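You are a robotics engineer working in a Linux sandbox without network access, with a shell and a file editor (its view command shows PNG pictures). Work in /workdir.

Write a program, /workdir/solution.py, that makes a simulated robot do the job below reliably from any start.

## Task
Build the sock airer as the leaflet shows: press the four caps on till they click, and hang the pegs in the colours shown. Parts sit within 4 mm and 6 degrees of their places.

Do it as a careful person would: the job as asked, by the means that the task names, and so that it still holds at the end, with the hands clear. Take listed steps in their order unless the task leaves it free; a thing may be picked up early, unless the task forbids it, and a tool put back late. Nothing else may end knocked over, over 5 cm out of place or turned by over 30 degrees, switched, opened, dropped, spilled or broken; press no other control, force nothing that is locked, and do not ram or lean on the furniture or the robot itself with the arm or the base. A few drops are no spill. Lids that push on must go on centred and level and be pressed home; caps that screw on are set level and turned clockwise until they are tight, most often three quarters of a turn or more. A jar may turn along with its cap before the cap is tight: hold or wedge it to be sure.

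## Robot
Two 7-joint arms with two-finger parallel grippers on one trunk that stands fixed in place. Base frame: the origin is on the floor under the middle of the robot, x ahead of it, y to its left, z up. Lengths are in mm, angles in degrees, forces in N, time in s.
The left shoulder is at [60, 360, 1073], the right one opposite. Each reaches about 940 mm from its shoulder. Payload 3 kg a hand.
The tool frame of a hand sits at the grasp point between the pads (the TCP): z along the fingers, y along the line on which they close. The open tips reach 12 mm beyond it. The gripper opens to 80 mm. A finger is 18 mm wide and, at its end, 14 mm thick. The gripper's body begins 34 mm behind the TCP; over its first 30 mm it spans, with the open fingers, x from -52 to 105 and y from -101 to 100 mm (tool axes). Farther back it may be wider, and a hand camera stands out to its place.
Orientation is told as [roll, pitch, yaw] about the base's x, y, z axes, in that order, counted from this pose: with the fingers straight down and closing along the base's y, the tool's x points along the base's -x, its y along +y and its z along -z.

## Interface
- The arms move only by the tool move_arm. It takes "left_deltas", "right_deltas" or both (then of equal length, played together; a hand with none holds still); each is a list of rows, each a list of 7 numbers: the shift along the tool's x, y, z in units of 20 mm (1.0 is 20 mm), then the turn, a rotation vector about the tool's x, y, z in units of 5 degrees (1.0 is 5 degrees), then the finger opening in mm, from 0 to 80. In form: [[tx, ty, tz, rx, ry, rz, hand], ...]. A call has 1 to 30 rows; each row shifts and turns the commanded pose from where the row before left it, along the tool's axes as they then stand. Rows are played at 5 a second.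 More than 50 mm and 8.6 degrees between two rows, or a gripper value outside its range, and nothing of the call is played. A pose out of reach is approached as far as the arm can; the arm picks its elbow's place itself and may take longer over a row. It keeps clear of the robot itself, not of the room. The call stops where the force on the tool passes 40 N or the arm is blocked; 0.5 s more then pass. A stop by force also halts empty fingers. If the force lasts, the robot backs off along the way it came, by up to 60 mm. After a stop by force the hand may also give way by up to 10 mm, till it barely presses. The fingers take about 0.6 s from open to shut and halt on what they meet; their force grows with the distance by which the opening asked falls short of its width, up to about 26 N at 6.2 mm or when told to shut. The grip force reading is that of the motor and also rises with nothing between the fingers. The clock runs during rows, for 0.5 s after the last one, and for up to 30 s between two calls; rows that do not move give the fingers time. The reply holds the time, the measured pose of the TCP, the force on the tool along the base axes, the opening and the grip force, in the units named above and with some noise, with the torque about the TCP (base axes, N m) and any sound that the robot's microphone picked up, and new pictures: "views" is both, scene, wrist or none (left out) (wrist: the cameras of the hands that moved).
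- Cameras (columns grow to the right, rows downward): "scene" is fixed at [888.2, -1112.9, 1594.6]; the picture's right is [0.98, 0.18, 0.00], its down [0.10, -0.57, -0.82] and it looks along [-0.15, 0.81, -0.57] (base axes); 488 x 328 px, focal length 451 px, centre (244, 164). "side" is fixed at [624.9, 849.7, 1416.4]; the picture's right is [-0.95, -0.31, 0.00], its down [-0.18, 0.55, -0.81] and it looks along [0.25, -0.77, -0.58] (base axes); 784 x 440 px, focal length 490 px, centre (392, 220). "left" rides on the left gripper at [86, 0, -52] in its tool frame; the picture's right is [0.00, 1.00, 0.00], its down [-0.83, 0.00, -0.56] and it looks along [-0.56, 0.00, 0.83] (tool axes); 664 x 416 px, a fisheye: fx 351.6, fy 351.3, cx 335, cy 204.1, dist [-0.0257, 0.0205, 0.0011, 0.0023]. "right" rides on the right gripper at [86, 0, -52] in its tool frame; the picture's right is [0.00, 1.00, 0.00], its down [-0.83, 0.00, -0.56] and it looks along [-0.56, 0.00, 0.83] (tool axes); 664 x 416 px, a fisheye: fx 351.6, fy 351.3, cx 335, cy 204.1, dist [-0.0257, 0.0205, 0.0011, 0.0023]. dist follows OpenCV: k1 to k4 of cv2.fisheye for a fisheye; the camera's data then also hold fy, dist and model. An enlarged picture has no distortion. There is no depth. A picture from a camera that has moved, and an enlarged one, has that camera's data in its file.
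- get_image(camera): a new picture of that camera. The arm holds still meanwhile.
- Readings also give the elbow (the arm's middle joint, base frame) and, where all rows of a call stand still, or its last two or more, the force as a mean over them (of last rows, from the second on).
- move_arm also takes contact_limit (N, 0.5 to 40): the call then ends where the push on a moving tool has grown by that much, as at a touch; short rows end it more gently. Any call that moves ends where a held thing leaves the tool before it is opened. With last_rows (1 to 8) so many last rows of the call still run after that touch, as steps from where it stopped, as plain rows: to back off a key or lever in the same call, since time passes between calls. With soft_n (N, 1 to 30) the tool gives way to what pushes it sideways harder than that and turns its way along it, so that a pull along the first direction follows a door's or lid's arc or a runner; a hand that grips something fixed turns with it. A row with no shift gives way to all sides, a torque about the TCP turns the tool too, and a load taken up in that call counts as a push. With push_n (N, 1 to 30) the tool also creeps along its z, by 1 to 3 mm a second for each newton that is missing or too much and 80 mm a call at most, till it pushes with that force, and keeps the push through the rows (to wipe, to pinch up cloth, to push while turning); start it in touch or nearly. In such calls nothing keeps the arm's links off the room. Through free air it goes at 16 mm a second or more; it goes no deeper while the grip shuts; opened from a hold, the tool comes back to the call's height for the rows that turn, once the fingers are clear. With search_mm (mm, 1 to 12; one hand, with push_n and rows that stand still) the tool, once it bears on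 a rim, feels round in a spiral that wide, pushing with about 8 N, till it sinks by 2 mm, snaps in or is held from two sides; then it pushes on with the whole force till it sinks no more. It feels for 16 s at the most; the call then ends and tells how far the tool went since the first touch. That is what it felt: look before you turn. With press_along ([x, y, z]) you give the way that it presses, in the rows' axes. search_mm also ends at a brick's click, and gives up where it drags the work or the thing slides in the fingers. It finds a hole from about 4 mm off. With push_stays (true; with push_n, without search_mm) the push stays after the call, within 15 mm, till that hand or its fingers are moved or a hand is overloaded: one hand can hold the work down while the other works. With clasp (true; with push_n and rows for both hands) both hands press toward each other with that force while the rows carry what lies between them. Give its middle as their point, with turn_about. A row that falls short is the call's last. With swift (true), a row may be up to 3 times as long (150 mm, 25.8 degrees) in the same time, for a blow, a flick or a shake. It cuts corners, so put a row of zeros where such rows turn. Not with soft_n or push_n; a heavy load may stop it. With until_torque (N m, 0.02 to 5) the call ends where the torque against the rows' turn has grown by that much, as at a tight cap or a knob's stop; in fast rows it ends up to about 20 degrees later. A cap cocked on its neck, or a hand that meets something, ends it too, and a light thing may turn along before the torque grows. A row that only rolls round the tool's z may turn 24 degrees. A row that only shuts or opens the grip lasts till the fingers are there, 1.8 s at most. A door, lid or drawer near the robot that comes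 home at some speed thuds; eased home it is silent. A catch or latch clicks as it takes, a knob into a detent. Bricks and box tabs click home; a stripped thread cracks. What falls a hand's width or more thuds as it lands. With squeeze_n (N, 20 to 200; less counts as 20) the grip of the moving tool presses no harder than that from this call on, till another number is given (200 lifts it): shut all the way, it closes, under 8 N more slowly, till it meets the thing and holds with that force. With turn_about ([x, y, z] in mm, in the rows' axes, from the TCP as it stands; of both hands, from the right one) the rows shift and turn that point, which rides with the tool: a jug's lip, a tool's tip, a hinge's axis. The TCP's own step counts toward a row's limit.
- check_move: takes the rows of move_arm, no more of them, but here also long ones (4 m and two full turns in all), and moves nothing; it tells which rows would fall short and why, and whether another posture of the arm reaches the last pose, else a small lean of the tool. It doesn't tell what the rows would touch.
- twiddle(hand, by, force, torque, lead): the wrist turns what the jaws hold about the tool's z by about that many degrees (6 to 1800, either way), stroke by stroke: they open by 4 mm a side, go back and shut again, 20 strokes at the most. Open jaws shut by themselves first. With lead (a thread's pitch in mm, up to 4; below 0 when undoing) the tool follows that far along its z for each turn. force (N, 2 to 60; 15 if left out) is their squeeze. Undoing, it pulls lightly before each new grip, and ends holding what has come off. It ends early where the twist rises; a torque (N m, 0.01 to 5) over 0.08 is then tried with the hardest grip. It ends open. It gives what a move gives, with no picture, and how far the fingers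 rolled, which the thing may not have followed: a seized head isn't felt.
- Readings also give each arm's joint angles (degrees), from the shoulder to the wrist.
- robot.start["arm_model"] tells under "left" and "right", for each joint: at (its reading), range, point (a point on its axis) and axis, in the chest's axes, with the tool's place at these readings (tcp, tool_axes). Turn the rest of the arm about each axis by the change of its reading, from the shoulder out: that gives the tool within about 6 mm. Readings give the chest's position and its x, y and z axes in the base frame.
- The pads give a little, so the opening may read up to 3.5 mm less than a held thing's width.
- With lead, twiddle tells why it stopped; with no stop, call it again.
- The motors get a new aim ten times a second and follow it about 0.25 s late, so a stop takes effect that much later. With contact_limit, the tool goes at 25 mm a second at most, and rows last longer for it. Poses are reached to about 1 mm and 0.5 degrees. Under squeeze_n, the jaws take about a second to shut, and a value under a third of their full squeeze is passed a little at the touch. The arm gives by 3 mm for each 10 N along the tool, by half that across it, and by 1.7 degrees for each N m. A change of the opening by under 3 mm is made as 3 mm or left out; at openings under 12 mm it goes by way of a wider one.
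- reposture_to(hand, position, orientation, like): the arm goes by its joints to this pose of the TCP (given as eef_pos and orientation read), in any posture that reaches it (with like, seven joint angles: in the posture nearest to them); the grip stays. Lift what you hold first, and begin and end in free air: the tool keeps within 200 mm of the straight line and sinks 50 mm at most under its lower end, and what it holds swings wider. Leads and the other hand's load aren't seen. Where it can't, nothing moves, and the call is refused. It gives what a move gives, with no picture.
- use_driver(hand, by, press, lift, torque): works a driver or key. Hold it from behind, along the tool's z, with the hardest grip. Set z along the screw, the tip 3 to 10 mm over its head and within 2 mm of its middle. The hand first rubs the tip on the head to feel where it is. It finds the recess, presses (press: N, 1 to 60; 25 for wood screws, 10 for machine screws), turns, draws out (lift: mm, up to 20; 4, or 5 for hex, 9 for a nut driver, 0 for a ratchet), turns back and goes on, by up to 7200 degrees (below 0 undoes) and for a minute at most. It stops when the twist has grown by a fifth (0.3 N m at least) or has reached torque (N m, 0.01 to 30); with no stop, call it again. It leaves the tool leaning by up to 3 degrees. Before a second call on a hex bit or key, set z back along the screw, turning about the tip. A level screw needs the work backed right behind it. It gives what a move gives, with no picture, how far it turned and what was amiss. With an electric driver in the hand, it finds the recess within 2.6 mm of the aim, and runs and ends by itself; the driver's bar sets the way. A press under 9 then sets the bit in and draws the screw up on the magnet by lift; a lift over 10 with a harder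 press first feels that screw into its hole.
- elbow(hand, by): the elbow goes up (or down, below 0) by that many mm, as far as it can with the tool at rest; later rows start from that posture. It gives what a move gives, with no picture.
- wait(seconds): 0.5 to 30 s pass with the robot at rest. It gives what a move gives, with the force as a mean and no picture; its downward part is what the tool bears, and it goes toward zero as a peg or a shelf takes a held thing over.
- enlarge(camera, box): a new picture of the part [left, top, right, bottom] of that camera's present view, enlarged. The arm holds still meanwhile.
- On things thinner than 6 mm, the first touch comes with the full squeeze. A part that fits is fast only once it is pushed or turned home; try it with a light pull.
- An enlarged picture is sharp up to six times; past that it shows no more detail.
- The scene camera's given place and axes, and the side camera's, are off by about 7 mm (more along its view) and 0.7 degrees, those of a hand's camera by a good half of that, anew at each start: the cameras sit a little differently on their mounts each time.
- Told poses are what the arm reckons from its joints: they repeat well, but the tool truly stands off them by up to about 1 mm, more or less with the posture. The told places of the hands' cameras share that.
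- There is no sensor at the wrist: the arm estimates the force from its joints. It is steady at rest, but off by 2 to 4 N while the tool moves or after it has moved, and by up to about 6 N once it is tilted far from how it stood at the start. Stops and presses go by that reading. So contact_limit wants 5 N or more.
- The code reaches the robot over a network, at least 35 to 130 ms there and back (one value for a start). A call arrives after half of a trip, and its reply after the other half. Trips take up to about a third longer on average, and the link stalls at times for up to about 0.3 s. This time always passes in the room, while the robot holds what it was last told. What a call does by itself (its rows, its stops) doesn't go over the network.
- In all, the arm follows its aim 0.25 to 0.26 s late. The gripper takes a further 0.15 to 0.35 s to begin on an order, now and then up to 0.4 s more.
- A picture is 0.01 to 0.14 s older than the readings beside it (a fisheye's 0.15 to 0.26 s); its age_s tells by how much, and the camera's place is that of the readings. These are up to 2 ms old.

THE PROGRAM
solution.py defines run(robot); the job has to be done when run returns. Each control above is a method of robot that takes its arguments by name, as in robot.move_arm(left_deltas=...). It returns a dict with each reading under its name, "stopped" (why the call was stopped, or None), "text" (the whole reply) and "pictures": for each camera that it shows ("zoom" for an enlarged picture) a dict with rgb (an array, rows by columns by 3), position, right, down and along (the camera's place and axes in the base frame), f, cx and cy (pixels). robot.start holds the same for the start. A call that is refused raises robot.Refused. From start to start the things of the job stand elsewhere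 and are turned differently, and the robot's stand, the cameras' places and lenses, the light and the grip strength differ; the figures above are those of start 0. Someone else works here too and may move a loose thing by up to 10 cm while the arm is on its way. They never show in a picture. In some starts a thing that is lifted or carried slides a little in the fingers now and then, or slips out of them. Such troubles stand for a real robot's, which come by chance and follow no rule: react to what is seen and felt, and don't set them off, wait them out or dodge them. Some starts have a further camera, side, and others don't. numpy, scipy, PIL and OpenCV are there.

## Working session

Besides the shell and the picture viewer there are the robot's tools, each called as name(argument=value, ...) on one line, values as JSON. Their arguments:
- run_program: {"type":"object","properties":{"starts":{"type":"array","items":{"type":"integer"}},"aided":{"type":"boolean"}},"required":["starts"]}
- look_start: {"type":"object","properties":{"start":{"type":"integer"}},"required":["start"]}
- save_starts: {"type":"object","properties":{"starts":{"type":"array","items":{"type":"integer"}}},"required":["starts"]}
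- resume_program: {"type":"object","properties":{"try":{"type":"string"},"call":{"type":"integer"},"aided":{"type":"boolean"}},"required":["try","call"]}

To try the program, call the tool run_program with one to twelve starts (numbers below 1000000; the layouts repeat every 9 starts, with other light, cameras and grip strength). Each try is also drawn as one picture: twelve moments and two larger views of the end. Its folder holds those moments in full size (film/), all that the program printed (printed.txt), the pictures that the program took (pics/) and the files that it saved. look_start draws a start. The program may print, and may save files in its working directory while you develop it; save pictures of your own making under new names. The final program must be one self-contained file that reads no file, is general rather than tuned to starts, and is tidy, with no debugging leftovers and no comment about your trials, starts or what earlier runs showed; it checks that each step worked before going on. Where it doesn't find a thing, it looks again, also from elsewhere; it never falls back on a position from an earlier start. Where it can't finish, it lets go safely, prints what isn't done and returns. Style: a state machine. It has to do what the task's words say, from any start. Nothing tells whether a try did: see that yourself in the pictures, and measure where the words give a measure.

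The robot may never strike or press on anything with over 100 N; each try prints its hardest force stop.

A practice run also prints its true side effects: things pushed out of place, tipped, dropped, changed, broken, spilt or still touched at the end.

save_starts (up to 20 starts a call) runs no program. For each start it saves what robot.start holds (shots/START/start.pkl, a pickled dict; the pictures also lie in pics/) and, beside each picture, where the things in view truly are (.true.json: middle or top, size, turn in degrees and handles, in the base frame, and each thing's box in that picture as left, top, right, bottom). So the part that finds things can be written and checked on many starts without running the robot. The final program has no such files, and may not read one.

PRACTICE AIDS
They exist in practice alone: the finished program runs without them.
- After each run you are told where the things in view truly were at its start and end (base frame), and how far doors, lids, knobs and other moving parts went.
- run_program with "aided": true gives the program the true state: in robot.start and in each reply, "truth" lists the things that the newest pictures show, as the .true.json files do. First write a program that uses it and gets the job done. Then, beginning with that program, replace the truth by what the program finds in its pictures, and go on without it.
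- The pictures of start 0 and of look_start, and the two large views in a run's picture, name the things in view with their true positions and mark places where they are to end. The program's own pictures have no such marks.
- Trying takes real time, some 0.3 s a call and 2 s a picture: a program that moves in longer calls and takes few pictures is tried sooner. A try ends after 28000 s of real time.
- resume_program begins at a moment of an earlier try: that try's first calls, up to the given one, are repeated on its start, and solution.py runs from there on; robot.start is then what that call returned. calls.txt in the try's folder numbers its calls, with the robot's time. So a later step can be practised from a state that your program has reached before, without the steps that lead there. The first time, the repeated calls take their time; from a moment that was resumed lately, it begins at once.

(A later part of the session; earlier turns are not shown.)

```bash
cd /workdir; cat src/e_arm.py src/c_shapes.py
```

```text
# --------------------------------------------------------------------------
# Driving an arm
# --------------------------------------------------------------------------

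ROW_SHIFT, ROW_TURN, MOST_ROWS = 42.0, 8.0, 30
IN_HAND = (4, 0.4, 4, 0.7, 6, 0.7)      # the freedom of a held part, in the tool's axes
SLIDES = sorted(grid((0, -6, 6), (0, 6), (0, -8, 8, -18, 18)), key=np.linalg.norm)


def between(start, end, share):
    change = Rotation.from_matrix(start[:3, :3].T @ end[:3, :3]).as_rotvec()
    return pose_of(start[:3, 3] + share * (end[:3, 3] - start[:3, 3]),
                   start[:3, :3] @ Rotation.from_rotvec(share * change).as_matrix())


def paced(path, step, turning=ROW_TURN):
    """Cuts a path into rows of at most that step, which start and end gently."""
    spans = [max(shift / step, angle / turning, 1e-6) for shift, angle in map(apart, path, path[1:])]
    run = np.r_[0, np.cumsum(spans)]
    speeds = np.ones(max(1, int(np.ceil(run[-1]))))
    if step > 15:
        speeds = np.r_[0.5, speeds[1:], 0.6, 0.25]
    poses = []
    for at in np.cumsum(speeds) / speeds.sum() * run[-1]:
        k = min(np.searchsorted(run, at), len(spans)) - 1
        poses.append(between(path[k], path[k + 1], (at - run[k]) / spans[k]))
    return poses


def picture_pose(picture):
    axes = np.c_[picture["right"], picture["down"], picture["along"]]
    return pose_of(picture["position"], Rotation.from_matrix(axes).as_matrix())


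class Arm:
    """One arm with its hand and the camera on it."""

    def __init__(self, robot, name):
        self.robot, self.name, self.side = robot, name, 1 if name == "left" else -1
        chest = pose_of(robot.start["chest position"], np.array(robot.start["chest axes"]).T)
        self.kinematics = Kinematics(robot.start["arm_model"][name], chest, -self.side)
        self.clicked = self.popped = False
        self.read(robot.start)
        self.asked = self.opening
        picture = robot.start["pictures"].get(name) or self.snap()
        self.mount = inverse(self.pose) @ picture_pose(picture)         # the camera, as told
        self.mount_error, self.calibrated = np.eye(4), False
        self.table_tone = np.zeros(3)
        self.load, self.hold, self.span = None, None, 0.0               # a held part, its place and width in the hand

    @property
    def parking(self):
        return pose_of((430, self.side * 480, 1080), hand_axes(0))

    @property
    def parked(self):
        return apart(self.pose, self.parking)[0] < 30

    def read(self, reply):
        name = self.name
        axes = Rotation.from_euler("xyz", reply[name + "_orientation"], degrees=True).as_matrix()
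        self.pose = pose_of(reply[name + "_eef_pos"], axes @ FINGERS_DOWN)
        self.joints = np.array(reply[name + "_joint angles"], float)
        self.opening = reply[name + "_grip_width"]
        heard = str(reply.get("heard"))
        self.clicked |= "click" in heard or "snap" in heard
        self.popped |= "pop" in heard
        return reply

    def follow(self, path, step=ROW_SHIFT, rest=0, opening=None, turning=ROW_TURN, **options):
        """Plays a path from the present pose, then sets the fingers and rests; gives the last reply."""
        poses = [self.pose] + paced([self.pose] + list(path), step, turning)
        rows = []
        for before, after in zip(poses, poses[1:]):
            change = inverse(before) @ after
            turning = Rotation.from_matrix(change[:3, :3]).as_rotvec(degrees=True)
            rows.append([*change[:3, 3] / 20, *turning / 5, self.still_row()[6]])
        self.asked = self.asked if opening is None else opening
        return self.play(rows + [self.still_row()] * rest, **options)

    def still_row(self):
        return [0.0] * 6 + [float(np.clip(self.asked, 0, 80))]

    def play(self, rows, **options):
        for chunk in np.array_split(np.array(rows), -(-len(rows) // MOST_ROWS)):
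            reply = self.read(self.robot.move_arm(**{self.name + "_deltas": chunk.tolist()}, **options))
            if reply["stopped"]:
                break
        if self.load:
            self.load.pose = self.pose @ self.hold
        return reply

    def go(self, *path, step=ROW_SHIFT, rest=0, opening=None):
        """A move through free air, which has to arrive."""
        stopped = self.follow(path, step, rest, opening)["stopped"]
        self.check_load()
        shift, angle = apart(self.pose, path[-1])
        if stopped or shift > 20 or angle > 5:
            raise Trouble(f"the {self.name} arm did not arrive: {stopped or 'out of reach'}")

    def settle(self, pose, tolerance=0.5):
        for _ in range(3):
            shift, angle = apart(self.pose, pose)
            if shift < tolerance and angle < tolerance:
                break
            self.go(pose, step=10)

    def feel(self, pose, limit=8.0, step=5.0):
        """Moves slowly till there or till something pushes back; gives the reply."""
        reply = self.follow([pose], step, contact_limit=limit)
        self.check_load()
        return reply

    def thread(self, way, limit):
        """Feels along a winding way, on from its nearest pose; tells whether it got to the end."""
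        nearest = np.argmin([np.dot(apart(self.pose, pose), (1, 3)) for pose in way])
        self.follow(way[nearest:], step=5, turning=2, contact_limit=limit)
        return apart(self.pose, way[-1])[0] < 4

    def press(self, limits):
        """Presses straight down, harder each time, till something clicks."""
        for limit in limits:
            if not self.clicked:
                self.feel(raised(self.pose, -40), limit, step=1.5)

    def grip(self, opening, rest=1):
        self.asked = opening
        return self.play([self.still_row()] * rest)

    def holds(self, width):
        return width - 4.5 < self.opening < width + 1.5

    def still_holds(self):
        return self.opening > 0.4 * self.span

    def check_load(self):
        if self.load and not self.still_holds():
            raise Trouble(f"the {self.load.kind} has slipped from the {self.name} hand")

    def snap(self):
        return self.robot.get_image(camera=self.name)["pictures"][self.name]

    def view_of(self, picture):
        told = pose_of(place(self.pose, self.mount[:3, 3]), picture_pose(picture)[:3, :3])
        camera = self.pose @ self.mount_error @ inverse(self.pose) @ told
        return View(picture, camera, self.table_tone, placed_boxes(self.pose, hand_boxes(self.opening)))

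    def look(self):
        view = self.view_of(self.snap())
        self.check_load()
        return view

    def enlarge(self, corners):
        reply = self.robot.enlarge(camera=self.name, box=[int(v) for v in corners])
        return self.view_of(reply["pictures"]["zoom"])

    def calibrate(self):
        """Finds how the camera really sits, from pictures of the fingers at two openings."""
        sights = []
        for opening in (30, 80):
            self.grip(opening, rest=3)
            sights.append((View(self.snap(), self.mount, np.zeros(3)), finger_shape(self.opening)))
        frame, eye = self.mount[:3, :3], self.mount[:3, 3]
        fits = [fit_shape(sights, None, pose_of(frame @ guess), (2.5, 2.5, 4, 0.25, 0.25, 0.25), 3, frame, eye)
                for guess in grid((0, -3, 3), (0, -3, 3), (0, -5, 5))]
        best = max(fits, key=lambda fit: fit.support)
        self.calibrated = best.good(0.6)
        if self.calibrated:
            self.mount_error = inverse(best.pose)

    def find_load(self, view, blockers):
        """Sees how the held part really sits between the fingers; small slides are the likelier."""
        load, found = self.load, []
        for dx, dz, swing in SLIDES:
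            guess = self.pose @ pose_of((dx, 0, dz), turn(Y, swing)) @ self.hold
            fit = fit_shape([(view, load.shape)], load.colour, guess, IN_HAND, 4, self.pose[:3, :3], self.pose[:3, 3],
                            blockers)
            shift, angle = apart(fit.pose @ inverse(self.hold), self.pose)
            found.append((fit.support * fit.good(0) - min(0.03 * shift + 0.015 * angle, 0.2), fit))
            if found[-1][0] > 0.8:
                break
        _, best = max(found, key=lambda item: item[0])
        if not best.good(0.45):
            raise Trouble(f"the {load.kind} sits badly in the {self.name} hand")
        load.pose, self.hold = best.pose, inverse(self.pose) @ best.pose


# --------------------------------------------------------------------------
# The parts of the kit
# --------------------------------------------------------------------------

TABLE = 740.0
TRAY_HALF = np.array([95.8, 151.0])
TRAY_FLOOR, TRAY_RIM, SOCKET_TOP = 6.0, 16.6, 35.8
SOCKET_X, SOCKET_Y, SOCKET_HALF, MOUTH_HALF = 73.0, 128.0, 11.4, 8.3
LEG_SHOULDER, LEG_LENGTH = 174.0, 212.0
SLAT = 12.0           # thickness of rails and bars
PEG_HOLES = (75.0, 25.0, -25.0, -75.0)
PEG_NECK, PEG_LENGTH, PEG_IN_BLOCK = 68.0, 84.0, 4.0
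CAP_HEIGHT = 19.5
BLOCK_HEIGHT, BLOCK_MARGIN = 32.0, 21.0
LEAFLET_HEIGHT = 270.0
ROWS = {"far": SOCKET_X, "near": -SOCKET_X}
SIDES = {"right": -SOCKET_Y, "left": SOCKET_Y}

# Colours as log(R/G) and log(B/G) less those of the table, and how far they may stray.
COLOURS = {
    "table": (0.0, 0.0, 0.10), "teal": (-1.05, 0.21, 0.62), "white": (-0.20, 0.20, 0.15),
    "grey": (-0.27, 0.28, 0.17), "wood": (0.03, -0.15, 0.11), "red": (0.90, 0.10, 0.42),
    "yellow": (0.03, -1.05, 0.55), "purple": (0.17, 0.85, 0.36), "blue": (-0.58, 0.73, 0.36)}
PEG_COLOURS = ("red", "yellow", "purple", "blue")


def ring(radius, z, centre=(0, 0), count=32):
    angles = np.linspace(0, 2 * np.pi, count, endpoint=False)
    return np.c_[centre[0] + radius * np.cos(angles), centre[1] + radius * np.sin(angles), np.full(count, z)]


def lathe(*profile):
    return np.vstack([ring(radius, z) for radius, z in profile])


def rounded(half_x, half_y, radius, z):
    """The corners of a rectangle with rounded corners, counter-clockwise."""
    arcs = []
    for quarter, (sx, sy) in enumerate(((1, 1), (-1, 1), (-1, -1), (1, -1))):
        angles = np.radians(90 * quarter + np.linspace(0, 90, 5))
        arcs.append(np.c_[sx * (half_x - radius) + radius * np.cos(angles),
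                          sy * (half_y - radius) + radius * np.sin(angles), np.full(5, z)])
    return np.vstack(arcs)


def along_loop(corners, spacing):
    """Evenly spaced points on a closed line, and its tangents there."""
    loop = np.vstack([corners, corners[:1]])
    steps = np.diff(loop, axis=0)
    run = np.r_[0, np.cumsum(np.linalg.norm(steps, axis=1))]
    at = np.arange(spacing / 2, run[-1], spacing)
    index = np.searchsorted(run, at) - 1
    return loop[index] + unit(steps[index]) * (at - run[index])[:, None], unit(steps[index])


def face_edges(loops):
    """Edge points of a flat face, as rows of point, way out of the face, and face normal."""
    rows = []
    for corners, spacing, is_hole, normal in loops:
        points, tangents = along_loop(corners, spacing)
        out = np.cross(tangents, UP) * (-1 if is_hole else 1)
        rows.append(np.c_[points, out, np.tile(normal, (len(points), 1))])
    return np.vstack(rows)


@dataclass
class Shape:
    """What a part looks like and how much room it takes, in its own frame."""
    solids: list                 # convex pieces, for the outline
    boxes: list                  # for clearances and lines of sight
    creases: np.ndarray = field(default_factory=lambda: np.zeros((0, 9)))
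    axis: int = 2                # the long axis, or the axis of a round part
    width: float = 0.0           # across the fingers

    def __post_init__(self):
        self.corners = np.vstack(self.solids or [self.creases[:, :3]])
        self.centre = (self.corners.min(0) + self.corners.max(0)) / 2
        skins = [place(pose, grid(*[np.linspace(-h, h, max(2, int(h / 7) + 1)) for h in half]))
                 for pose, half in self.boxes]
        self.skin = np.vstack(skins or [self.corners])
        self.length = np.ptp(self.corners[:, self.axis])
        self.core = self.centre + np.outer(np.linspace(-0.45, 0.45, 19), self.length * np.eye(3)[self.axis])


def tiles(corners, along_x, along_y):
    """Cuts a slab into pieces, which stay convex in a fisheye's picture."""
    xs, ys = (np.linspace(corners[:, k].min(), corners[:, k].max(), n + 1) for k, n in enumerate((along_x, along_y)))
    return [np.unique(np.clip(corners, (xs[i], ys[j], -1e3), (xs[i + 1], ys[j + 1], 1e3)), axis=0)
            for i in range(along_x) for j in range(along_y)]


def slat_shape(half_length, half_width, holes):
    loops = []
    for side in (1, -1):
        z = side * SLAT / 2
        loops.append((rounded(half_length, half_width, 6, z), 4.0, False, side * UP))
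        loops += [(ring(radius, z, (x, 0)), 1.3, True, side * UP) for x, radius in holes]
    body = np.vstack([rounded(half_length, half_width, 6, z) for z in (-SLAT / 2, SLAT / 2)])
    bulk = box((-half_length, half_length), (-half_width, half_width), (-SLAT / 2, SLAT / 2))
    return Shape(tiles(body, 5, 1), [bulk], face_edges(loops), axis=0, width=2 * half_width)


def socket_edges():
    """The edges round a socket's top, and those at the foot of the chamfer in its mouth."""
    rows = []
    for out in map(direction, (0, 90, 180, 270)):
        across = np.linspace(-0.9, 0.9, 14)[:, None] * np.cross(UP, out)
        rows.append(np.c_[SOCKET_HALF * (out + across) + SOCKET_TOP * UP, np.tile((*-UP, *out), (14, 1))])
        rows.append(np.c_[MOUTH_HALF * (out + across) + (SOCKET_TOP - 1.7) * UP,
                          np.tile((*-out, *unit(UP - out)), (14, 1))])
    return np.vstack(rows)


def base_shape():
    hx, hy = TRAY_HALF
    levels = ((3.5, 0.0), (2.6, 2.0), (0.0, TRAY_RIM - 1.2), (1.0, TRAY_RIM))
    tray = np.vstack([rounded(hx - inset, hy - inset, 11 - inset, z) for inset, z in levels])
    solids, creases = tiles(tray, 3, 5), []
    boxes = [box((-hx, hx), (-hy, hy), (0, TRAY_FLOOR))]
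    for side in (1, -1):
        boxes.append(box((side * (hx - 3), side * hx), (-hy, hy), (0, TRAY_RIM)))
        boxes.append(box((-hx, hx), (side * (hy - 3), side * hy), (0, TRAY_RIM)))
    for x, y in grid((SOCKET_X, -SOCKET_X), (SOCKET_Y, -SOCKET_Y)):
        xs, ys = (x - SOCKET_HALF, x + SOCKET_HALF), (y - SOCKET_HALF, y + SOCKET_HALF)
        solids.append(grid(xs, ys, (TRAY_FLOOR, SOCKET_TOP)))
        boxes.append(box(xs, ys, (0, SOCKET_TOP)))
        creases.append(socket_edges() + np.r_[x, y, np.zeros(7)])
    return Shape(solids, boxes, np.vstack(creases), axis=1)


def leg_shape():
    def square(half, *heights):
        return grid((-half, half), (-half, half), heights)
    solids = [np.vstack([square(6, 0), square(8, 3, 60)]), square(8, 60, 120), square(8, 120, LEG_SHOULDER),
              lathe((5, LEG_SHOULDER), (5, LEG_LENGTH - 6), (1.9, LEG_LENGTH))]
    boxes = [box((-8, 8), (-8, 8), (0, LEG_SHOULDER)), box((-5, 5), (-5, 5), (LEG_SHOULDER, LEG_LENGTH))]
    return Shape(solids, boxes, width=16.0)


def peg_shape(sunk=0.0):
    tip = ((5.9, sunk),) if sunk else ((3.2, 0), (5, 4), (5.9, 9))
    solids = [lathe(*tip, (5.9, PEG_NECK)),
              lathe((8.8, PEG_NECK), (10, PEG_NECK + 2), (10, PEG_LENGTH - 4.6), (7, PEG_LENGTH))]
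    boxes = [box((-5.5, 5.5), (-5.5, 5.5), (0, PEG_NECK)), box((-9.5, 9.5), (-9.5, 9.5), (PEG_NECK, PEG_LENGTH))]
    return Shape(solids, boxes, width=20.0)


def cap_shape():
    solid = lathe((9.9, 0), (9.9, CAP_HEIGHT - 4.2), (8.6, CAP_HEIGHT - 1.7), (6.7, CAP_HEIGHT))
    bore = face_edges([(ring(6, 0), 1.3, True, -UP)])
    return Shape([solid], [box((-9.5, 9.5), (-9.5, 9.5), (0, CAP_HEIGHT))], bore, width=20.0)


def finger_shape(opening):
    """The edges of the black pads and grey fingers; the way out leads to the darker side."""
    edges = (((9, 9.45, -4.7), (9, 9.45, 8.3), -Y), ((9, 14.25, -4.7), (9, 14.25, 8.3), Y),
             ((9, 2.5, 9.3), (9, 8.4, 9.3), -UP), ((9, 10.4, 9.3), (9, 13.2, 9.3), UP),
             ((-9, 3, -5.6), (-9, 7.5, -5.6), UP), ((9, 16.7, -7.55), (9, 24.7, -20.05), (0, 0.84, 0.54)))
    rows = []
    for start, end, out in edges:
        points = np.linspace(start, end, int(np.linalg.norm(np.subtract(end, start)) / 0.7))
        rows.append(np.c_[points + opening / 2 * Y, np.tile((*out, *X), (len(points), 1))])
    rows = np.vstack(rows)
    return Shape([], [], np.vstack([rows, rows * np.tile((1, -1, 1), 3)]))


SHAPES = {
    "base": base_shape(), "leg": leg_shape(), "peg": peg_shape(), "cap": cap_shape(),
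    "rail": slat_shape(86, 11, [(SOCKET_X, 5.7), (-SOCKET_X, 5.7)]),
    "bar": slat_shape(141, 13, [(SOCKET_Y, 5.5), (-SOCKET_Y, 5.5)] + [(x, 6.4) for x in PEG_HOLES])}
PEG_ABOVE_BLOCK = peg_shape(BLOCK_HEIGHT - PEG_IN_BLOCK)
KIT_COLOURS = {"base": "teal", "leg": "white", "rail": "grey", "bar": "wood", "cap": "teal"}


# How a part can rest on a level surface: its pose above that surface.
ON_ITS_SIDE = turn(Y, -90)
RESTING = {
    "base": [np.eye(4)], "rail": [pose_of(SLAT / 2 * UP)], "bar": [pose_of(SLAT / 2 * UP)],
    "leg": [pose_of((LEG_LENGTH / 2, 0, 8), ON_ITS_SIDE)],
    "cap": [np.eye(4), pose_of((CAP_HEIGHT / 2, 0, 10), ON_ITS_SIDE), pose_of(CAP_HEIGHT * UP, turn(Y, 180))],
    "peg": [pose_of(PEG_IN_BLOCK * UP), pose_of((PEG_LENGTH / 2, 0, 5.5), turn(Y, -86.3))]}
# No grasp turns a cap from its top right onto its side, so it is let go at a tilt and tips over.
TIPPING_CAP = pose_of((8, 0, 16.5), turn(Y, -120))
LAID_DOWN = {**RESTING, "cap": RESTING["cap"][:2] + [TIPPING_CAP], "peg": RESTING["peg"][1:]}


@dataclass(eq=False)
class Part:
    kind: str
    colour: str
    pose: np.ndarray
    askew: bool = False      # it has fallen on something, and is not level on the table

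    @property
    def shape(self):
        return SHAPES[self.kind]

    @property
    def centre(self):
        return place(self.pose, self.shape.centre)

    @property
    def boxes(self):
        return placed_boxes(self.pose, self.shape.boxes)

    @property
    def skin(self):
        return place(self.pose, self.shape.skin)

    @property
    def core(self):
        return place(self.pose, self.shape.core)

    @property
    def upright(self):
        return self.pose[2, 2] > 0.9

    @property
    def in_block(self):
        return self.kind == "peg" and self.upright and not self.askew

    @property
    def off_level(self):
        """How far the part is from resting on the table."""
        return min(np.abs(self.core - place(resting, self.shape.core) - TABLE)[:, 2].max() for resting in RESTING[self.kind])

    def is_like(self, other):
        return (self.kind, self.colour) == (other.kind, other.colour)
```

```bash
cd /workdir; cat src/d_vision.py; cat dev/t37.py
```

```text
# --------------------------------------------------------------------------
# Pictures, and fitting shapes to their edges
# --------------------------------------------------------------------------

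def tones(rgb):
    """log(R/G), log(B/G) and log brightness: shade changes only the last."""
    logs = np.log(np.maximum(rgb, 0) + 2)
    return np.stack([logs[..., 0] - logs[..., 1], logs[..., 2] - logs[..., 1], logs[..., 1]], -1)


def likeness(tone, colour):
    """Near 1 where the tone (less the table's) has that colour, near 0 elsewhere."""
    red, blue, spread = COLOURS[colour]
    off = np.hypot(tone[..., 0] - red, tone[..., 1] - blue) / spread
    return 1 / (1 + off ** 4)


class Lens:
    """Maps points to pixels for a camera at a pose (x right, y down, z ahead)."""

    def __init__(self, picture, pose):
        self.pose, self.eye = pose, pose[:3, 3]
        self.size = np.array(picture["rgb"].shape[1::-1])
        self.focus = np.array([picture["f"], picture.get("fy", picture["f"])])
        self.centre = np.array([picture["cx"], picture["cy"]]) - 0.5
        self.bend = picture["dist"] if picture.get("model") == "fisheye" else None

    def depth(self, points):
        return (points - self.eye) @ self.pose[:3, 2]

    def pixels(self, points):
        local = (np.asarray(points, float) - self.eye) @ self.pose[:3, :3]
        if self.bend is None:
            return self.centre + self.focus * local[..., :2] / np.maximum(local[..., 2:], 1.0)
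        side = np.linalg.norm(local[..., :2], axis=-1, keepdims=True) + 1e-9
        angle = np.minimum(np.arctan2(side, local[..., 2:]), 1.5)
        angle = angle * (1 + sum(k * angle ** (2 * i + 2) for i, k in enumerate(self.bend)))
        return self.centre + self.focus * local[..., :2] * angle / side

    def rays(self, pixels):
        flat = (np.asarray(pixels, float) - self.centre) / self.focus
        if self.bend is not None:
            bent = np.linalg.norm(flat, axis=-1, keepdims=True) + 1e-9
            angle = bent
            for _ in range(6):
                angle = bent / (1 + sum(k * angle ** (2 * i + 2) for i, k in enumerate(self.bend)))
            flat = flat * np.tan(angle) / bent
        return unit(np.concatenate([flat, np.ones_like(flat[..., :1])], -1) @ self.pose[:3, :3].T)

    def on_level(self, pixels, z):
        rays = self.rays(pixels)
        return self.eye + rays * (z - self.eye[2]) / np.minimum(rays[..., 2:], -1e-6)

    def frames(self, pixels, margin=0.0):
        return np.all((pixels >= margin) & (pixels <= self.size - 1 - margin), axis=-1)


class View(Lens):
    """A picture with its camera, the table's tone in it, and the hand that is in the way."""

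    def __init__(self, picture, pose, table_tone, hand=()):
        super().__init__(picture, pose)
        self.rgb = picture["rgb"].astype(np.float32)
        self.table_tone, self.hand = table_tone, list(hand)

    def sample(self, pixels, image=None):
        pixels = np.asarray(pixels, np.float32)
        rows = pixels.reshape(len(pixels), -1, 2)
        image = self.rgb if image is None else image
        values = cv2.remap(image, rows[..., 0], rows[..., 1], cv2.INTER_LINEAR, borderMode=cv2.BORDER_REPLICATE)
        return values.reshape(pixels.shape[:-1] + image.shape[2:])

    def tone_image(self, blur=1.0):
        return tones(cv2.GaussianBlur(self.rgb, (0, 0), blur)) - self.table_tone.astype(np.float32)


@dataclass
class Fit:
    pose: np.ndarray
    support: float = 0.0     # the share of the visible edge points that lie on an edge
    seen: int = 0            # how many edge points were visible
    firm: tuple = (0,) * 6   # for each shift and turn, the support among the points that fix it

    def good(self, support=0.55, seen=25):
        return self.support >= support and self.seen >= seen


def outline(view, shape, pose, spacing=4.0):
    """Points of the shape on its outline in this view, and the outward ways in the picture."""
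    hulls, points, normals = [], [np.zeros((0, 3))], [np.zeros((0, 2))]
    for solid in shape.solids:
        world = place(pose, solid)
        if view.depth(world).min() < 8:
            continue
        pixels = view.pixels(world)
        order = cv2.convexHull(pixels.astype(np.float32), returnPoints=False)[:, 0]
        if len(order) < 3:
            continue
        loop = np.r_[order, order[:1]]
        steps = np.diff(pixels[loop], axis=0)
        lengths = np.linalg.norm(steps, axis=1) + 1e-9
        run = np.r_[0, np.cumsum(lengths)]
        at = np.arange(spacing / 2, run[-1], max(spacing, run[-1] / 250))
        index = np.searchsorted(run, at) - 1
        share = ((at - run[index]) / lengths[index])[:, None]
        points.append(solid[loop[index]] * (1 - share) + solid[loop[index + 1]] * share)
        out = unit(steps)[:, ::-1] * (1, -1)
        out *= np.sign(np.sum(out * (pixels[order] - pixels[order].mean(0)), axis=1, keepdims=True))
        normals.append(out[index])
        hulls.append((out, np.sum(out * pixels[order], axis=1)))
    points, normals = np.vstack(points), np.vstack(normals)
    beyond = view.pixels(place(pose, points)) + 1.5 * normals
    free = np.ones(len(points), bool)
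    for out, limits in hulls:
        free &= np.any(beyond @ out.T > limits, axis=1)
    return points[free], normals[free]


def edge_points(view, shape, pose, blockers):
    """The shape's visible edge points, their outward ways, and which of them are creases."""
    points, normals = outline(view, shape, pose)
    creases = shape.creases
    at = place(pose, creases[:, :3])
    facing = np.sum(unit(view.eye - at) * (creases[:, 6:] @ pose[:3, :3].T), axis=1) > 0.2
    creases, at = creases[facing], at[facing]
    tangents = np.cross(creases[:, 3:6], creases[:, 6:]) @ pose[:3, :3].T
    across = unit(view.pixels(at + 0.1 * tangents) - view.pixels(at))[:, ::-1] * (1, -1)
    outward = view.pixels(at + 0.1 * creases[:, 3:6] @ pose[:3, :3].T) - view.pixels(at)
    across *= np.sign(np.sum(across * outward, axis=1, keepdims=True))
    is_crease = np.r_[np.zeros(len(points), bool), np.ones(len(creases), bool)]
    points, normals = np.vstack([points, creases[:, :3]]), np.vstack([normals, across])
    world = place(pose, points)
    visible = view.frames(view.pixels(world), 6) & (view.depth(world) > 8)
    visible[visible] = ~blockers.hide(view.eye, world[visible], 1.0)
    return points[visible], normals[visible], is_crease[visible]


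def edge_candidates(view, pixels, normals, is_crease, colour, reach):
    """Along each normal: the places of edges, and how well each suits the part's edge."""
    steps = np.arange(-reach - 6, reach + 7)
    line = pixels[:, None] + steps[:, None] * normals[:, None]
    tangents = (normals[:, ::-1] * (1, -1))[:, None]
    profile = np.mean([view.sample(line + s * tangents) for s in (-2.4, -1.2, 0, 1.2, 2.4)], axis=0)
    smooth = cv2.GaussianBlur(profile, (7, 1), 1.0)
    slope = np.linalg.norm(np.gradient(smooth, axis=1), axis=2)
    means = tones(cv2.blur(profile, (3, 1))) - view.table_tone
    inside, outside = np.roll(means, 3, axis=1), np.roll(means, -3, axis=1)
    darker = np.clip((inside[..., 2] - outside[..., 2]) / 0.3, 0, 1)
    contrast = np.clip(np.linalg.norm(inside - outside, axis=2) / 0.25, 0, 1)
    if colour is None:
        suits = darker
    else:
        own, other = likeness(inside, colour), likeness(outside, colour)
        change = np.clip(own - other, 0, 1)
        suits = np.where(is_crease[:, None], own * np.maximum(darker, 0.6 * change),
                         np.maximum(change * contrast, 0.3 * own * contrast))
    left, right = np.roll(slope, 1, axis=1), np.roll(slope, -1, axis=1)
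    peak = (slope >= left) & (slope > right) & (np.abs(steps) <= reach) & view.frames(line, 3)
    strongest = cv2.dilate(slope, np.ones((1, 9), np.uint8))
    suits = suits * peak * (slope / (strongest + 1e-6)) ** 2 * slope / (slope + 0.02 * smooth.mean(2) + 0.3)
    return steps + 0.5 * (left - right) / np.minimum(left - 2 * slope + right, -1e-6) * peak, suits


def fit_shape(sights, colour, pose, slack, reach=5.0, frame=np.eye(3), pivot=None, blockers=()):
    """Moves a part from its guessed pose till its edges lie on those of the pictures.

    sights are pairs of a view and a shape; slack says how far the part may shift along
    and turn about the axes of frame; reach is how far an edge is sought.
    """
    pivot = place(pose, sights[0][1].centre) if pivot is None else pivot
    slack = np.asarray(slack, float)

    def moved(change):
        axes = Rotation.from_rotvec(frame @ np.radians(change[3:] * slack[3:])).as_matrix()
        return pose_of(pivot + frame @ (change[:3] * slack[:3]) - axes @ pivot, axes) @ pose

    change, result = np.zeros(6), Fit(pose)
    for span in np.geomspace(reach, 0.7, 7):
        now, rows = moved(change), []
        nudged = [moved(change + 1e-3 * e) for e in np.eye(6)]
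        for view, shape in sights:
            points, normals, is_crease = edge_points(view, shape, now, Boxes(view.hand + list(blockers)))
            if not len(points):
                continue
            pixels = view.pixels(place(now, points))
            scale = view.focus[0] / view.depth(place(now, points))
            window = np.maximum(span * scale, 2.5)
            places, suits = edge_candidates(view, pixels, normals, is_crease, colour, int(min(window.max(), 90)))
            best = np.argmax(suits * np.exp(-(places / window[:, None]) ** 2), axis=1)
            pick = np.arange(len(points)), best
            slopes = [np.sum((view.pixels(place(p, points)) - pixels) * normals, axis=1) * 1e3 for p in nudged]
            unit_error = np.maximum(0.25 * span * scale, 0.6)
            rows.append(np.c_[np.c_[np.array(slopes).T, places[pick]] / unit_error[:, None], suits[pick]])
        if sum(len(r) for r in rows) < 8:
            return Fit(pose)
        rows = np.vstack(rows)
        slopes, offsets, suits = rows[:, :6], rows[:, 6], rows[:, 7]
        step = np.zeros(6)
        for width in (4.0, 2.0, 1.5, 1.0, 1.0):
            weights = suits / (1 + ((offsets - slopes @ step) / width) ** 2) ** 2
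            step = np.linalg.solve((slopes.T * weights) @ slopes + np.eye(6), (slopes.T * weights) @ offsets - change)
        change = change + step
        hits = (np.abs(offsets - slopes @ step) < 2.2) & (suits > 0.08)
        telling = slopes ** 4 + 1e-9
        result = Fit(moved(change), hits.mean(), len(hits), hits @ telling / telling.sum(0))
    return result


def coverage(view, shape, pose, colour, blockers=()):
    """How much more of the part's colour lies just within its outline than just beyond it."""
    points, normals, is_crease = edge_points(view, shape, pose, Boxes(view.hand + list(blockers)))
    world, normals = place(pose, points[~is_crease]), normals[~is_crease]
    if len(world) < 5:
        return 0.0
    pixels, step = view.pixels(world), normals * (view.focus[0] / view.depth(world))[:, None]
    inside, outside = (likeness(tones(np.mean([view.sample(pixels + mm * step) for mm in band], axis=0))
                                - view.table_tone, colour) for band in ((-3, -4, -5), (3, 4, 5)))
    return float(np.mean(np.maximum(inside - outside, 0)))
exec(open('/workdir/dev/ov.py').read().split("if __name__")[0])
C=[c for c in pickle.load(open('inhand.pkl','rb')) if c[1]['kind']=='peg']
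FADE={'red':.2,'purple':.25,'blue':.4,'yellow':.55}
def to_tip(view,tone,colour,pose,jaws,soft):
    head=place(pose,(PEG_NECK+PEG_LENGTH)/2*UP)
    end=pose[:3,3]+2.5*unit(np.cross(pose[:3,2],jaws))+np.outer(np.linspace(-4,4,9),jaws)
    swings=np.arange(-30,30,.25)
    pts=np.array([head+(end-head)@turn(jaws,s).T for s in swings])
    off=np.cross(unit(head-view.eye),unit(pts[:,4]-view.eye))@jaws
    prof=likeness(view.sample(view.pixels(pts),tone),colour).max(1)
    k=np.argmax(np.cumsum(np.where(off>0,prof,1)-FADE[colour])); s=swings[k]
    if off[k]*np.linalg.norm(head-view.eye)<13.5: return pose,(0 if off[120]*np.linalg.norm(head-view.eye)<16 else None),off[k]*np.linalg.norm(head-view.eye)
    s*=min(1,abs(s)/soft)
    return pose_of(head,turn(jaws,s))@pose_of(-head)@pose,s,off[k]*np.linalg.norm(head-view.eye)
rows=[]; last={}
for r,f,t in C:
    first=f['n']-last.get(r,-99)>12; last[r]=f['n']
    v=view(r,f['n']); tone=v.tone_image(.7); tool=pose_of(f['pivot'],f['frame']); jaws=tool[:3,1]; outs=[f['pose']]; info=[]
    for frame,slack,soft in ((0,(4,.4,4,.7,.01,.7),3),(-59,(4,.4,.05,.7,.01,.7),3),(-59,(4,.4,.05,.7,.01,.7),.1),(-59,(4,.4,.05,.7,.01,.7),5)):
        g,s1,o=to_tip(v,tone,f['colour'],f['pose'],jaws,soft)
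        fit=fit_shape([(v,SHAPES['peg'])],f['colour'],g,slack,4,f['frame']@turn(Y,frame),f['pivot'],f['blockers'])
        p,s2,o=to_tip(v,tone,f['colour'],fit.pose,jaws,soft); outs.append(p); info.append((s1,s2,fit.support,o))
    if info[1][1] is None or abs(info[1][0] or 0)>3 or info[1][2]<.62 or info[1][3]<16: print(r,f['n'],f['colour'],first,np.array(info[1],float),t and t['tilt'],t and np.array([np.linalg.norm(place(p,SHAPES['peg'].centre)-t['centre']) for p in outs]))
    if t and t['tilt']<=1 and first: rows.append((f['colour'],[(p[:3,3]-t['centre'])[:2]@unit(tool[:2,0]) for p in outs]))
for c in PEG_COLOURS:
    E=np.array([e for k,e in rows if k==c]); print(c,len(E),'mean',E.mean(0),'sd',E.std(0),'max',np.abs(E).max(0))
```

```bash
cd /workdir; cat src/h_planning.py
```

```text
# --------------------------------------------------------------------------
# Choosing grasps, ways and viewpoints
# --------------------------------------------------------------------------

TIP_GAP = 1.8        # between the finger tips and what a part rests on
BACKED_OFF = pose_of(-45 * UP)      # the hand comes and goes along its fingers
LIFT = {"leg": 35.0, "rail": 30.0, "bar": 30.0, "cap": 30.0, "peg": 42.0}
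SINK = {"leg": SOCKET_TOP - TRAY_FLOOR, "rail": LEG_LENGTH - LEG_SHOULDER, "bar": LEG_LENGTH - LEG_SHOULDER - SLAT,
        "cap": LEG_LENGTH - LEG_SHOULDER - 2 * SLAT, "peg": PEG_NECK}
HOVER = 16.0         # a part is lined up this far above the mouth of its seat
SITE = flat_pose(688, 3, TABLE, 0)        # with the base here, the arms reach every seat
AIRER_BULK = placed_boxes(SITE, [box((-90, 90), (-145, 145), (0, 225))])
JAW_SLACKS = ((12, 0), (6, 4), (3, 10))      # how much wider than a part the fingers open, and at what cost
UNFIT = -1e3


def tip_reach(lean):
    """How high the TCP must be above a surface when the fingers lean by that much."""
    return TIP * abs(np.cos(np.radians(lean))) + FINGER_HALF * abs(np.sin(np.radians(lean))) + TIP_GAP


@dataclass
class Grasp:
    pose: np.ndarray     # the tool in the part's frame
    cost: float
    width: float = None  # of the part there, if that is not its full width


def leaning(lean, camera_high=True):
    """Tool axes that come down from the +x side, closing along y."""
    return hand_axes(0, lean) if camera_high else hand_axes(180, -lean)


def slat_grasps(leans, offsets):
    return [Grasp(pose_of((offset, 0, tip_reach(lean) - SLAT / 2), hand_axes(0, lean)),
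                  0.008 * lean ** 2 + 0.1 * abs(offset) + 2.0 * (lean < 0))
            for lean, offset in itertools.product(leans, offsets)]


def side_grasps(radius, leans, heights):
    """Grasps across a leg or shank; the lean counts from its axis."""
    return [Grasp(pose_of((tip_reach(90 - lean) - radius, 0, height), leaning(lean, camera_high)),
                  0.04 * abs(height - 85) + 0.03 * abs(lean - 65) + camera_high + 5.0 * (abs(height - 85) > 30))
            for lean, height, camera_high in itertools.product(leans, heights, (False, True))]


def knob_grasps(bottom, top):
    """Grasps on a cap or a peg's head, which may stand, lie or be upside down."""
    grasps = []
    for lean, camera_high in itertools.product((0, 10, 20, 30, 40, 50, 60, 90, 120, 135, 180), (True, False)):
        out = tip_reach(90 - lean) - 10 if 45 <= lean <= 135 else 0
        height = bottom + tip_reach(lean) if lean < 90 else top - tip_reach(lean) if lean > 90 else (bottom + top) / 2
        steep = min(lean, 180 - lean)
        if camera_high or steep:
            grasps.append(Grasp(pose_of((out, 0, height), leaning(lean, camera_high)),
                                0.002 * steep ** 2 + 2.0 * (not camera_high)))
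    return grasps


NEAR_MIDDLE = slat_grasps((-30, -15, 0, 10, 20, 30, 40), (-25, 0, 25))
GRASPS = {
    "leg": (side_grasps(8, (50, 55, 65, 75, 90, 100, 110, 120), (60, 75, 85, 100))
            + side_grasps(8, (70, 90, 110), (12, 35, 130, 162))),
    "rail": NEAR_MIDDLE + slat_grasps((-15, 0, 20), (-55, 55)),
    "bar": NEAR_MIDDLE + slat_grasps((-15, 0, 20), (-120, -100, -60, 60, 100, 120)),
    "cap": knob_grasps(1.2, CAP_HEIGHT), "peg": knob_grasps(PEG_NECK, PEG_LENGTH)}

# More grasps for parts in awkward places; they only serve to lay a part down elsewhere.
SPARE_GRASPS = {
    "leg": side_grasps(8, (37, 45, 130, 140), (35, 60, 85, 110, 135, 160)),
    "rail": slat_grasps((-45, 50), (-50, -25, 0, 25, 50)), "bar": slat_grasps((-45, 50), (-90, -45, 0, 45, 90)),
    "cap": [Grasp(pose_of(CAP_HEIGHT / 2 * UP, turn(X, 90)) @ grasp.pose, grasp.cost + 2)
            for grasp in side_grasps(10, (40, 60, 90, 120, 140), (0,))],
    "peg": [Grasp(grasp.pose, grasp.cost, 11.8) for grasp in side_grasps(6, (38, 50, 70, 90, 110, 130, 142), (20, 38, 54))]}
SKEWS = (0, 25, -25, 50, -50)       # jaws that shut askew turn a lying part into line


def is_lying(kind, pose):
    return kind in ("rail", "bar") or abs(pose[2, 2]) < 0.7


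def twists(kind, pose):
    """The turns of a part about itself that change nothing, and leave a way in for the grasps."""
    up = pose[2, :3]
    if kind in ("rail", "bar"):
        return np.array([pose_of(axes=turn(X, heading((up[2], -up[1]))) @ turn(UP, angle)) for angle in (0, 180)])
    angles = (heading(up),) if is_lying(kind, pose) else range(0, 360, 90 if kind == "leg" else 15)
    return np.array([pose_of(axes=turn(UP, angle)) for angle in angles])


def spread(tools, points):
    return points @ tools[..., :3, :3].swapaxes(-1, -2) + tools[..., None, :3, 3]


def ball_room(centres, radii, obstacles):
    """The least gap between any of the balls and the obstacles or the table."""
    return (np.minimum(obstacles.distance(centres), centres[..., 2] - TABLE) - radii).min(-1)


def hand_balls(opening, held=None):
    """The hand and what it holds, with some air round the palm."""
    items = [finger_balls(opening), PALM_BALLS + (0, 0, 0, 3)]
    return np.vstack(items if held is None else items + [balls(held, 0)])


def hand_room(tools, opening, obstacles, held=None):
    bulk = hand_balls(opening, held)
    return ball_room(spread(tools, bulk[:, :3]), bulk[:, 3], obstacles)


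def arm_room(arm, joints, obstacles):
    return ball_room(arm.kinematics.arm_balls(joints), arm.kinematics.link_balls[:, 3] + 5, obstacles)


def rate(arm, tools, opening, obstacles, rise, roomy=0.0):
    """Marks for working at these tool poses (UNFIT where the arm cannot), and the postures there.

    The hand has to get there from above, both straight down and along its fingers.
    """
    tools = np.asarray(tools)
    marks, postures = np.full(len(tools), UNFIT), np.zeros((len(tools), 7))
    wrists = spread(tools, np.array([[0, 0, -210.0]]))[:, 0]
    keep = np.flatnonzero((np.linalg.norm(wrists - arm.kinematics.shoulder, axis=1) < 790) & (tools[:, 2, 2] < 0.05))
    keep = keep[hand_room(tools[keep], opening, obstacles) > roomy - 0.5]
    back, room = tools @ BACKED_OFF, np.full(len(tools), np.inf)
    stages = [raised(tools, 6), (raised(tools, 6) + back) / 2, back]
    for stage in stages + [raised(poses, by) for by in (30, 65, 100, 135, 170) for poses in (tools, back)]:
        room[keep] = np.minimum(room[keep], hand_room(stage[keep], opening, obstacles))
        keep = keep[room[keep] > 0.3]
    if len(keep):
        joints, margins = arm.kinematics.solve(tools[keep])
        for stage in (raised(tools, rise), back):
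            margins = np.minimum(margins, arm.kinematics.solve(stage[keep], joints, 12)[1])
        elbow_room = arm_room(arm, joints, obstacles)       # the arm may settle in a posture a little unlike this
        room = np.minimum(room[keep], elbow_room)
        quality = (4 * np.sqrt(np.clip(margins, 0, 16)) + 6 * np.sqrt(np.clip(room, 0, 7))
                   - 0.2 * np.clip(35 - elbow_room, 0, 35))
        marks[keep], postures[keep] = np.where((margins > 0) & (room > 0.3), quality, UNFIT), joints
    return marks, postures


def seconds_between(a, b):
    """Roughly how long the arm needs between postures, in seconds."""
    return (np.abs(a - b) / (40, 40, 60, 40, 70, 50, 45)).max(-1)


@dataclass
class Holds:
    """The ways of one arm to hold a part at one pose, by grasp and twist."""
    grasps: list
    twists: np.ndarray
    marks: np.ndarray
    postures: np.ndarray
    openings: np.ndarray
    span: float          # the least opening at which the fingers pass the part

    def best(self):
        return self.marks.max(1)

    @property
    def costs(self):
        return np.array([grasp.cost for grasp in self.grasps])


def holds_at(arm, kind, pose, grasps, obstacles, rise, skew=0):
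    grips = np.array([grasp.pose for grasp in grasps])[:, None]
    tools = pose @ twists(kind, pose) @ grips
    tools[..., :3, :3] = turn(UP, skew) @ tools[..., :3, :3]
    in_line, size = tools @ inverse(grips), tools.shape[:2]
    width = (SHAPES[kind].width + 2 * FINGER_HALF * abs(np.sin(np.radians(skew)))) / np.cos(np.radians(skew))
    marks, postures, openings = np.full(size, UNFIT), np.zeros((*size, 7)), np.zeros(size)
    for slack, cost in JAW_SLACKS:
        if marks.max() < 27:
            tried, tried_postures = rate(arm, tools.reshape(-1, 4, 4), width + slack, obstacles, rise)
            better = tried.reshape(size) - cost > marks
            marks[better], postures[better] = tried[better.ravel()] - cost, tried_postures[better.ravel()]
            openings[better] = width + slack
    if skew:
        marks[obstacles.distance(spread(in_line, SHAPES[kind].core)).min(-1) < 4] = UNFIT
    return Holds(grasps, inverse(pose) @ in_line, marks, postures, openings, width)


@dataclass
class Transfer:
    """A part's way from where it lies to its seat (with a job) or to a spot on the table."""
    mark: float
    arm: Arm
    part: Part
    grasp: Grasp
    first_twist: np.ndarray
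    last_twist: np.ndarray
    first_opening: float
    last_opening: float
    span: float
    job: Job = None
    spot: np.ndarray = None
    origin: np.ndarray = None

    @property
    def pick(self):
        return self.part.pose @ self.first_twist @ self.grasp.pose


def best_transfer(arm, part, first, last, costs):
    """The best grasp that suits both ends, or None."""
    marks = first.marks[:, :, None] + last.marks[:, None, :] - np.asarray(costs)[:, None, None]
    marks -= seconds_between(first.postures[:, :, None], last.postures[:, None, :])
    marks -= 0.5 * seconds_between(first.postures, arm.joints)[:, :, None]
    g, a, b = np.unravel_index(np.argmax(marks), marks.shape)
    if marks[g, a, b] < UNFIT / 2:
        return None
    return Transfer(marks[g, a, b], arm, part, first.grasps[g], first.twists[g, a], last.twists[g, b],
                    first.openings[g, a], last.openings[g, b], first.span)


def suits_seat(kind, grasp):
    """A slat has to be held near its middle, and a leg so that the camera sees its socket."""
    if kind == "leg":
        return 0 < place(inverse(grasp.pose), -25 * UP)[0] < 80 and 55 < grasp.pose[2, 3] < 105
    return abs(grasp.pose[0, 3]) < 30


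def seat_costs(kind, grasps):
    return [grasp.cost if suits_seat(kind, grasp) else 1e4 for grasp in grasps]


def top(transfers):
    return max(filter(None, transfers), key=lambda transfer: transfer.mark, default=None)


class Planner:
    def __init__(self, scene, arms):
        self.scene, self.arms = scene, arms

    def picks(self, arm, part, grasps, skew=0, more=()):
        obstacles = Boxes(self.scene.boxes(part) + list(more))
        return holds_at(arm, part.kind, part.pose, grasps, obstacles, LIFT[part.kind], skew)

    def seats(self, arm, job, *without):
        obstacles = Boxes(self.scene.boxes(*without))
        return holds_at(arm, job.kind, self.scene.goal(job), GRASPS[job.kind], obstacles, SINK[job.kind] + HOVER)

    def direct(self, job, parts):
        """The best way to bring one of these parts straight to the job's seat."""
        grasps, found = GRASPS[job.kind], []
        for arm in self.arms:
            last = self.seats(arm, job)
            if last.best().max() > UNFIT:
                found += [best_transfer(arm, part, self.picks(arm, part, grasps), last, seat_costs(job.kind, grasps))
                          for part in parts]
        transfer = top(found)
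        if transfer:
            transfer.job = job
        return transfer

    def roomiest_opening(self, transfer):
        """The opening that keeps the fingers farthest from both the part and its neighbours."""
        obstacles, rooms = Boxes(self.scene.boxes(transfer.part)), {}
        for slack in (3, 6, 9, 12):
            fingers = finger_balls(transfer.span + slack)
            room = (obstacles.distance(place(transfer.pick, fingers[:, :3])) - fingers[:, 3]).min()
            rooms[transfer.span + slack] = min(slack / 2, room)
        opening = max(rooms, key=rooms.get)
        if rooms[opening] < -0.5:
            raise Trouble(f"there is no room for the fingers beside the {transfer.part.kind}")
        return opening

    def lift_for(self, part):
        """How far the part has to be lifted to come clear of what it lies on or in; 0 if it lies under something."""
        if not part.askew:
            return LIFT[part.kind]
        obstacles, rises = Boxes(self.scene.boxes(part)), np.arange(0, 260, 6)
        rooms = np.array([obstacles.distance(part.skin + rise * UP).min() for rise in rises])
        if part.kind != "peg" and rooms.min() < min(rooms[0], 0) - 3:
            return 0
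        return rises[np.argmax((rooms > 10) & (rises >= LIFT[part.kind]))] or LIFT[part.kind]

    def spots(self, part, resting, obstacles, near):
        """Free places on the table for a part, the roomy and near ones first."""
        yaws = (0,) if part.kind in ("cap", "peg") and abs(resting[2, 2]) > 0.9 else range(0, 360, 30)
        yaws = [yaw for yaw in yaws if yaw < 180 or part.kind not in ("rail", "bar")]
        places = grid(np.arange(630, 880, 35), np.arange(-595, 600, 35), yaws)
        poses = np.array([flat_pose(x, y, TABLE, yaw) @ resting for x, y, yaw in places])
        skins = spread(poses, part.shape.skin[:: 1 + len(part.shape.skin) // 40])
        room = np.minimum(self.scene.ground[cells_of(skins)].min(1), obstacles.distance(skins).min(1))
        costs = np.linalg.norm(places[:, :2] - near[:2], axis=1) / 80 - np.minimum(room, 45) / 6
        costs += np.maximum(places[:, 0] - 780, 0) / 30
        order = [k for k in np.argsort(costs) if room[k] > 14]
        return poses[order], costs[order]

    def onward(self, job):
        """For each arm, the marks of the grasps at the job's seat once the base is at its site."""
        with self.scene.airer_at(SITE):
            return {arm: self.seats(arm, job, *self.scene.loose).best() - seat_costs(job.kind, GRASPS[job.kind])
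                    for arm in self.arms}

    def relay(self, job, parts, keep_out=()):
        """The best way to lay one of these parts down where it can be taken on to the job's seat."""
        kind = job.kind
        onward = self.onward(job)
        attempts = [(GRASPS[kind], 0)] + [(GRASPS[kind] + SPARE_GRASPS[kind], skew) for skew in SKEWS]
        for grasps, skew in attempts:
            firsts = [(arm, part, self.picks(arm, part, grasps, skew))
                      for arm in self.arms for part in parts if not skew or is_lying(kind, part.pose)]
            firsts.sort(key=lambda item: -(item[2].best() - item[2].costs).max())
            for (arm, part, first), resting in itertools.product(firsts[:3], LAID_DOWN[kind]):
                obstacles = Boxes(self.scene.boxes(part) + list(keep_out))
                transfer = self.by_way_of(arm, part, first, resting, obstacles, onward)
                if transfer:
                    return transfer
        return None

    def best_at_spots(self, arm, kind, spots, grasps, marks, obstacles):
        """For each spot, the best total of the arm's better grasps, which come with these marks."""
        turns = twists(kind, spots[0])
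        turns, grips = turns[:: 1 + len(turns) // 8, None], np.array([grasp.pose for grasp in grasps])
        opening = SHAPES[kind].width + 12
        possible = hand_room(spots[0] @ turns @ grips, opening, Boxes([])).max(0) > 0
        chosen = [g for g in np.argsort(-marks) if marks[g] > UNFIT / 2 and possible[g]][:8]
        if not chosen:
            return np.full(len(spots), UNFIT)
        tools = spots[:, None, None] @ turns @ grips[chosen]
        there, _ = rate(arm, tools.reshape(-1, 4, 4), opening, obstacles, LIFT[kind])
        return (there.reshape(tools.shape[:3]) + marks[chosen]).max((1, 2))

    def by_way_of(self, arm, part, first, resting, obstacles, onward):
        kind, marks = part.kind, first.best() - first.costs
        if marks.max() < UNFIT / 2:
            return None
        spots, spot_costs = self.spots(part, resting, obstacles, part.centre)
        totals = np.full(len(spots), UNFIT)
        perfect = marks.max() + max(later.max() for later in onward.values()) + 60
        for start in range(0, min(len(spots), 600), 50):
            batch = slice(start, start + 50)
            totals[batch] = self.best_at_spots(arm, kind, spots[batch], first.grasps, marks, obstacles)
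            if totals[batch].max() > UNFIT / 2:
                totals[batch] += np.max([self.best_at_spots(other, kind, spots[batch], GRASPS[kind], later, obstacles)
                                         for other, later in onward.items()], axis=0)
            if totals.max() > perfect - 2 - start / 25:
                break
        if not len(spots) or totals.max() < UNFIT / 2:
            return None
        spot = spots[np.argmax(totals - spot_costs)]
        last = holds_at(arm, kind, spot, first.grasps, obstacles, LIFT[kind])
        transfer = best_transfer(arm, part, first, last, first.costs)
        if transfer:
            transfer.spot = spot
        return transfer

    def viewpoint(self, point, distance, arms, hiding, yaws=range(0, 360, 30)):
        """An arm and a pose from which its camera sees the point from about that far."""
        obstacles, choices = Boxes(self.scene.boxes()), []
        angles = grid(yaws, (-15, 0, 15, 30), (1, 1.3, 1.7))
        for arm in arms:
            aims = [arm.mount[:3, 3] + share * distance * unit(arm.mount[:3, 2] + 0.1 * X) for share in angles[:, 2]]
            tools = np.array([pose_of(point, hand_axes(yaw, lean)) @ pose_of(-aim)
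                              for (yaw, lean, _), aim in zip(angles, aims)])
            marks, postures = rate(arm, tools, arm.opening, obstacles, 0, roomy=12)
            marks -= seconds_between(postures, arm.joints) + 12 * angles[:, 2] + 4 * arm.parked
            for k in np.argsort(-marks)[:12]:
                hidden = Boxes(hiding).hide(place(tools[k], arm.mount[:3, 3]), point + ring(10, 0, count=6)).mean()
                choices.append((marks[k] - 40 * hidden, arm, tools[k]))
        mark, arm, tool = max(choices, key=lambda choice: choice[0])
        if mark < UNFIT / 2:
            raise Trouble("there is no place to look from")
        return arm, tool

    def route(self, arm, target):
        """A clear way for the hand, with what it holds, to the target."""
        kinematics, obstacles = arm.kinematics, Boxes(self.scene.boxes(arm.load))
        held = place(arm.hold, arm.load.shape.skin) if arm.load else None
        (posture, _), end_margins = kinematics.solve([target, arm.pose], [kinematics.first_guess(target[None])[0], arm.joints])
        count = int(np.clip(seconds_between(arm.joints, posture) * 8, 6, 40))
        shares = np.linspace(0, 1, count)
        postures = arm.joints + shares[:, None] * (posture - arm.joints)
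        curve = kinematics.links(postures)[-1] @ kinematics.tool
        curve = np.array([between(arm.pose @ inverse(curve[0]) @ pose, target @ inverse(curve[-1]) @ pose, share)
                          for pose, share in zip(curve, shares)])

        def room(poses):
            return hand_room(np.array(poses), arm.opening, obstacles, held)

        def free_rises(pose):
            rises = np.arange(0, 250, 10)
            rooms = room([raised(pose, rise) for rise in rises])
            free = np.minimum.accumulate(rooms) > min(rooms[0] - 0.5, 3)
            return [rise for rise, ok in zip(rises, free) if ok and rise in (0, 30, 60, 100, 160, 240)]

        end_rooms = room([arm.pose, target])
        ways = grid(free_rises(arm.pose), free_rises(target), (0, 40, 90, 160), (0, 70, 150))
        for wanted in (28, 14):
            for first, last, hump, draw_in in sorted(ways, key=lambda way: way @ (1, 1, 0.8, 2.5)):
                way, bulge = curve.copy(), 4 * shares * (1 - shares)
                way[:, 2, 3] += first + (last - first) * shares + hump * bulge
                way[:, 0, 3] -= draw_in * bulge
                from_ends = np.linalg.norm(way[:, None, :3, 3] - [arm.pose[:3, 3], target[:3, 3]], axis=2)
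                if np.any(room(way) < np.minimum(wanted, (end_rooms - 1 + 0.2 * from_ends).min(1))):
                    continue
                joints, margins = kinematics.solve(way, postures, 10)
                if margins.min() > min(end_margins[1], 0) - 3 and arm_room(arm, joints[1:], obstacles).min() > 0:
                    return [*way, target]
        raise Trouble(f"there is no clear way for the {arm.name} arm")

    def laying_aside(self, parts, keep_out=()):
        """The way to lay the first of these parts that can be lifted on a free spot, or None."""
        transfers = (self.relay(self.scene.job_for(part), [part], [*keep_out, *AIRER_BULK])
                     for part in parts if self.lift_for(part))
        return next(filter(None, transfers), None)

    def caps_shut_in(self):
        """The caps that the built airer would leave no room to grasp."""
        return [part for part in self.scene.loose if part.kind == "cap"
                and max(self.picks(arm, part, GRASPS["cap"], more=AIRER_BULK).marks.max() for arm in self.arms) < 24]
```

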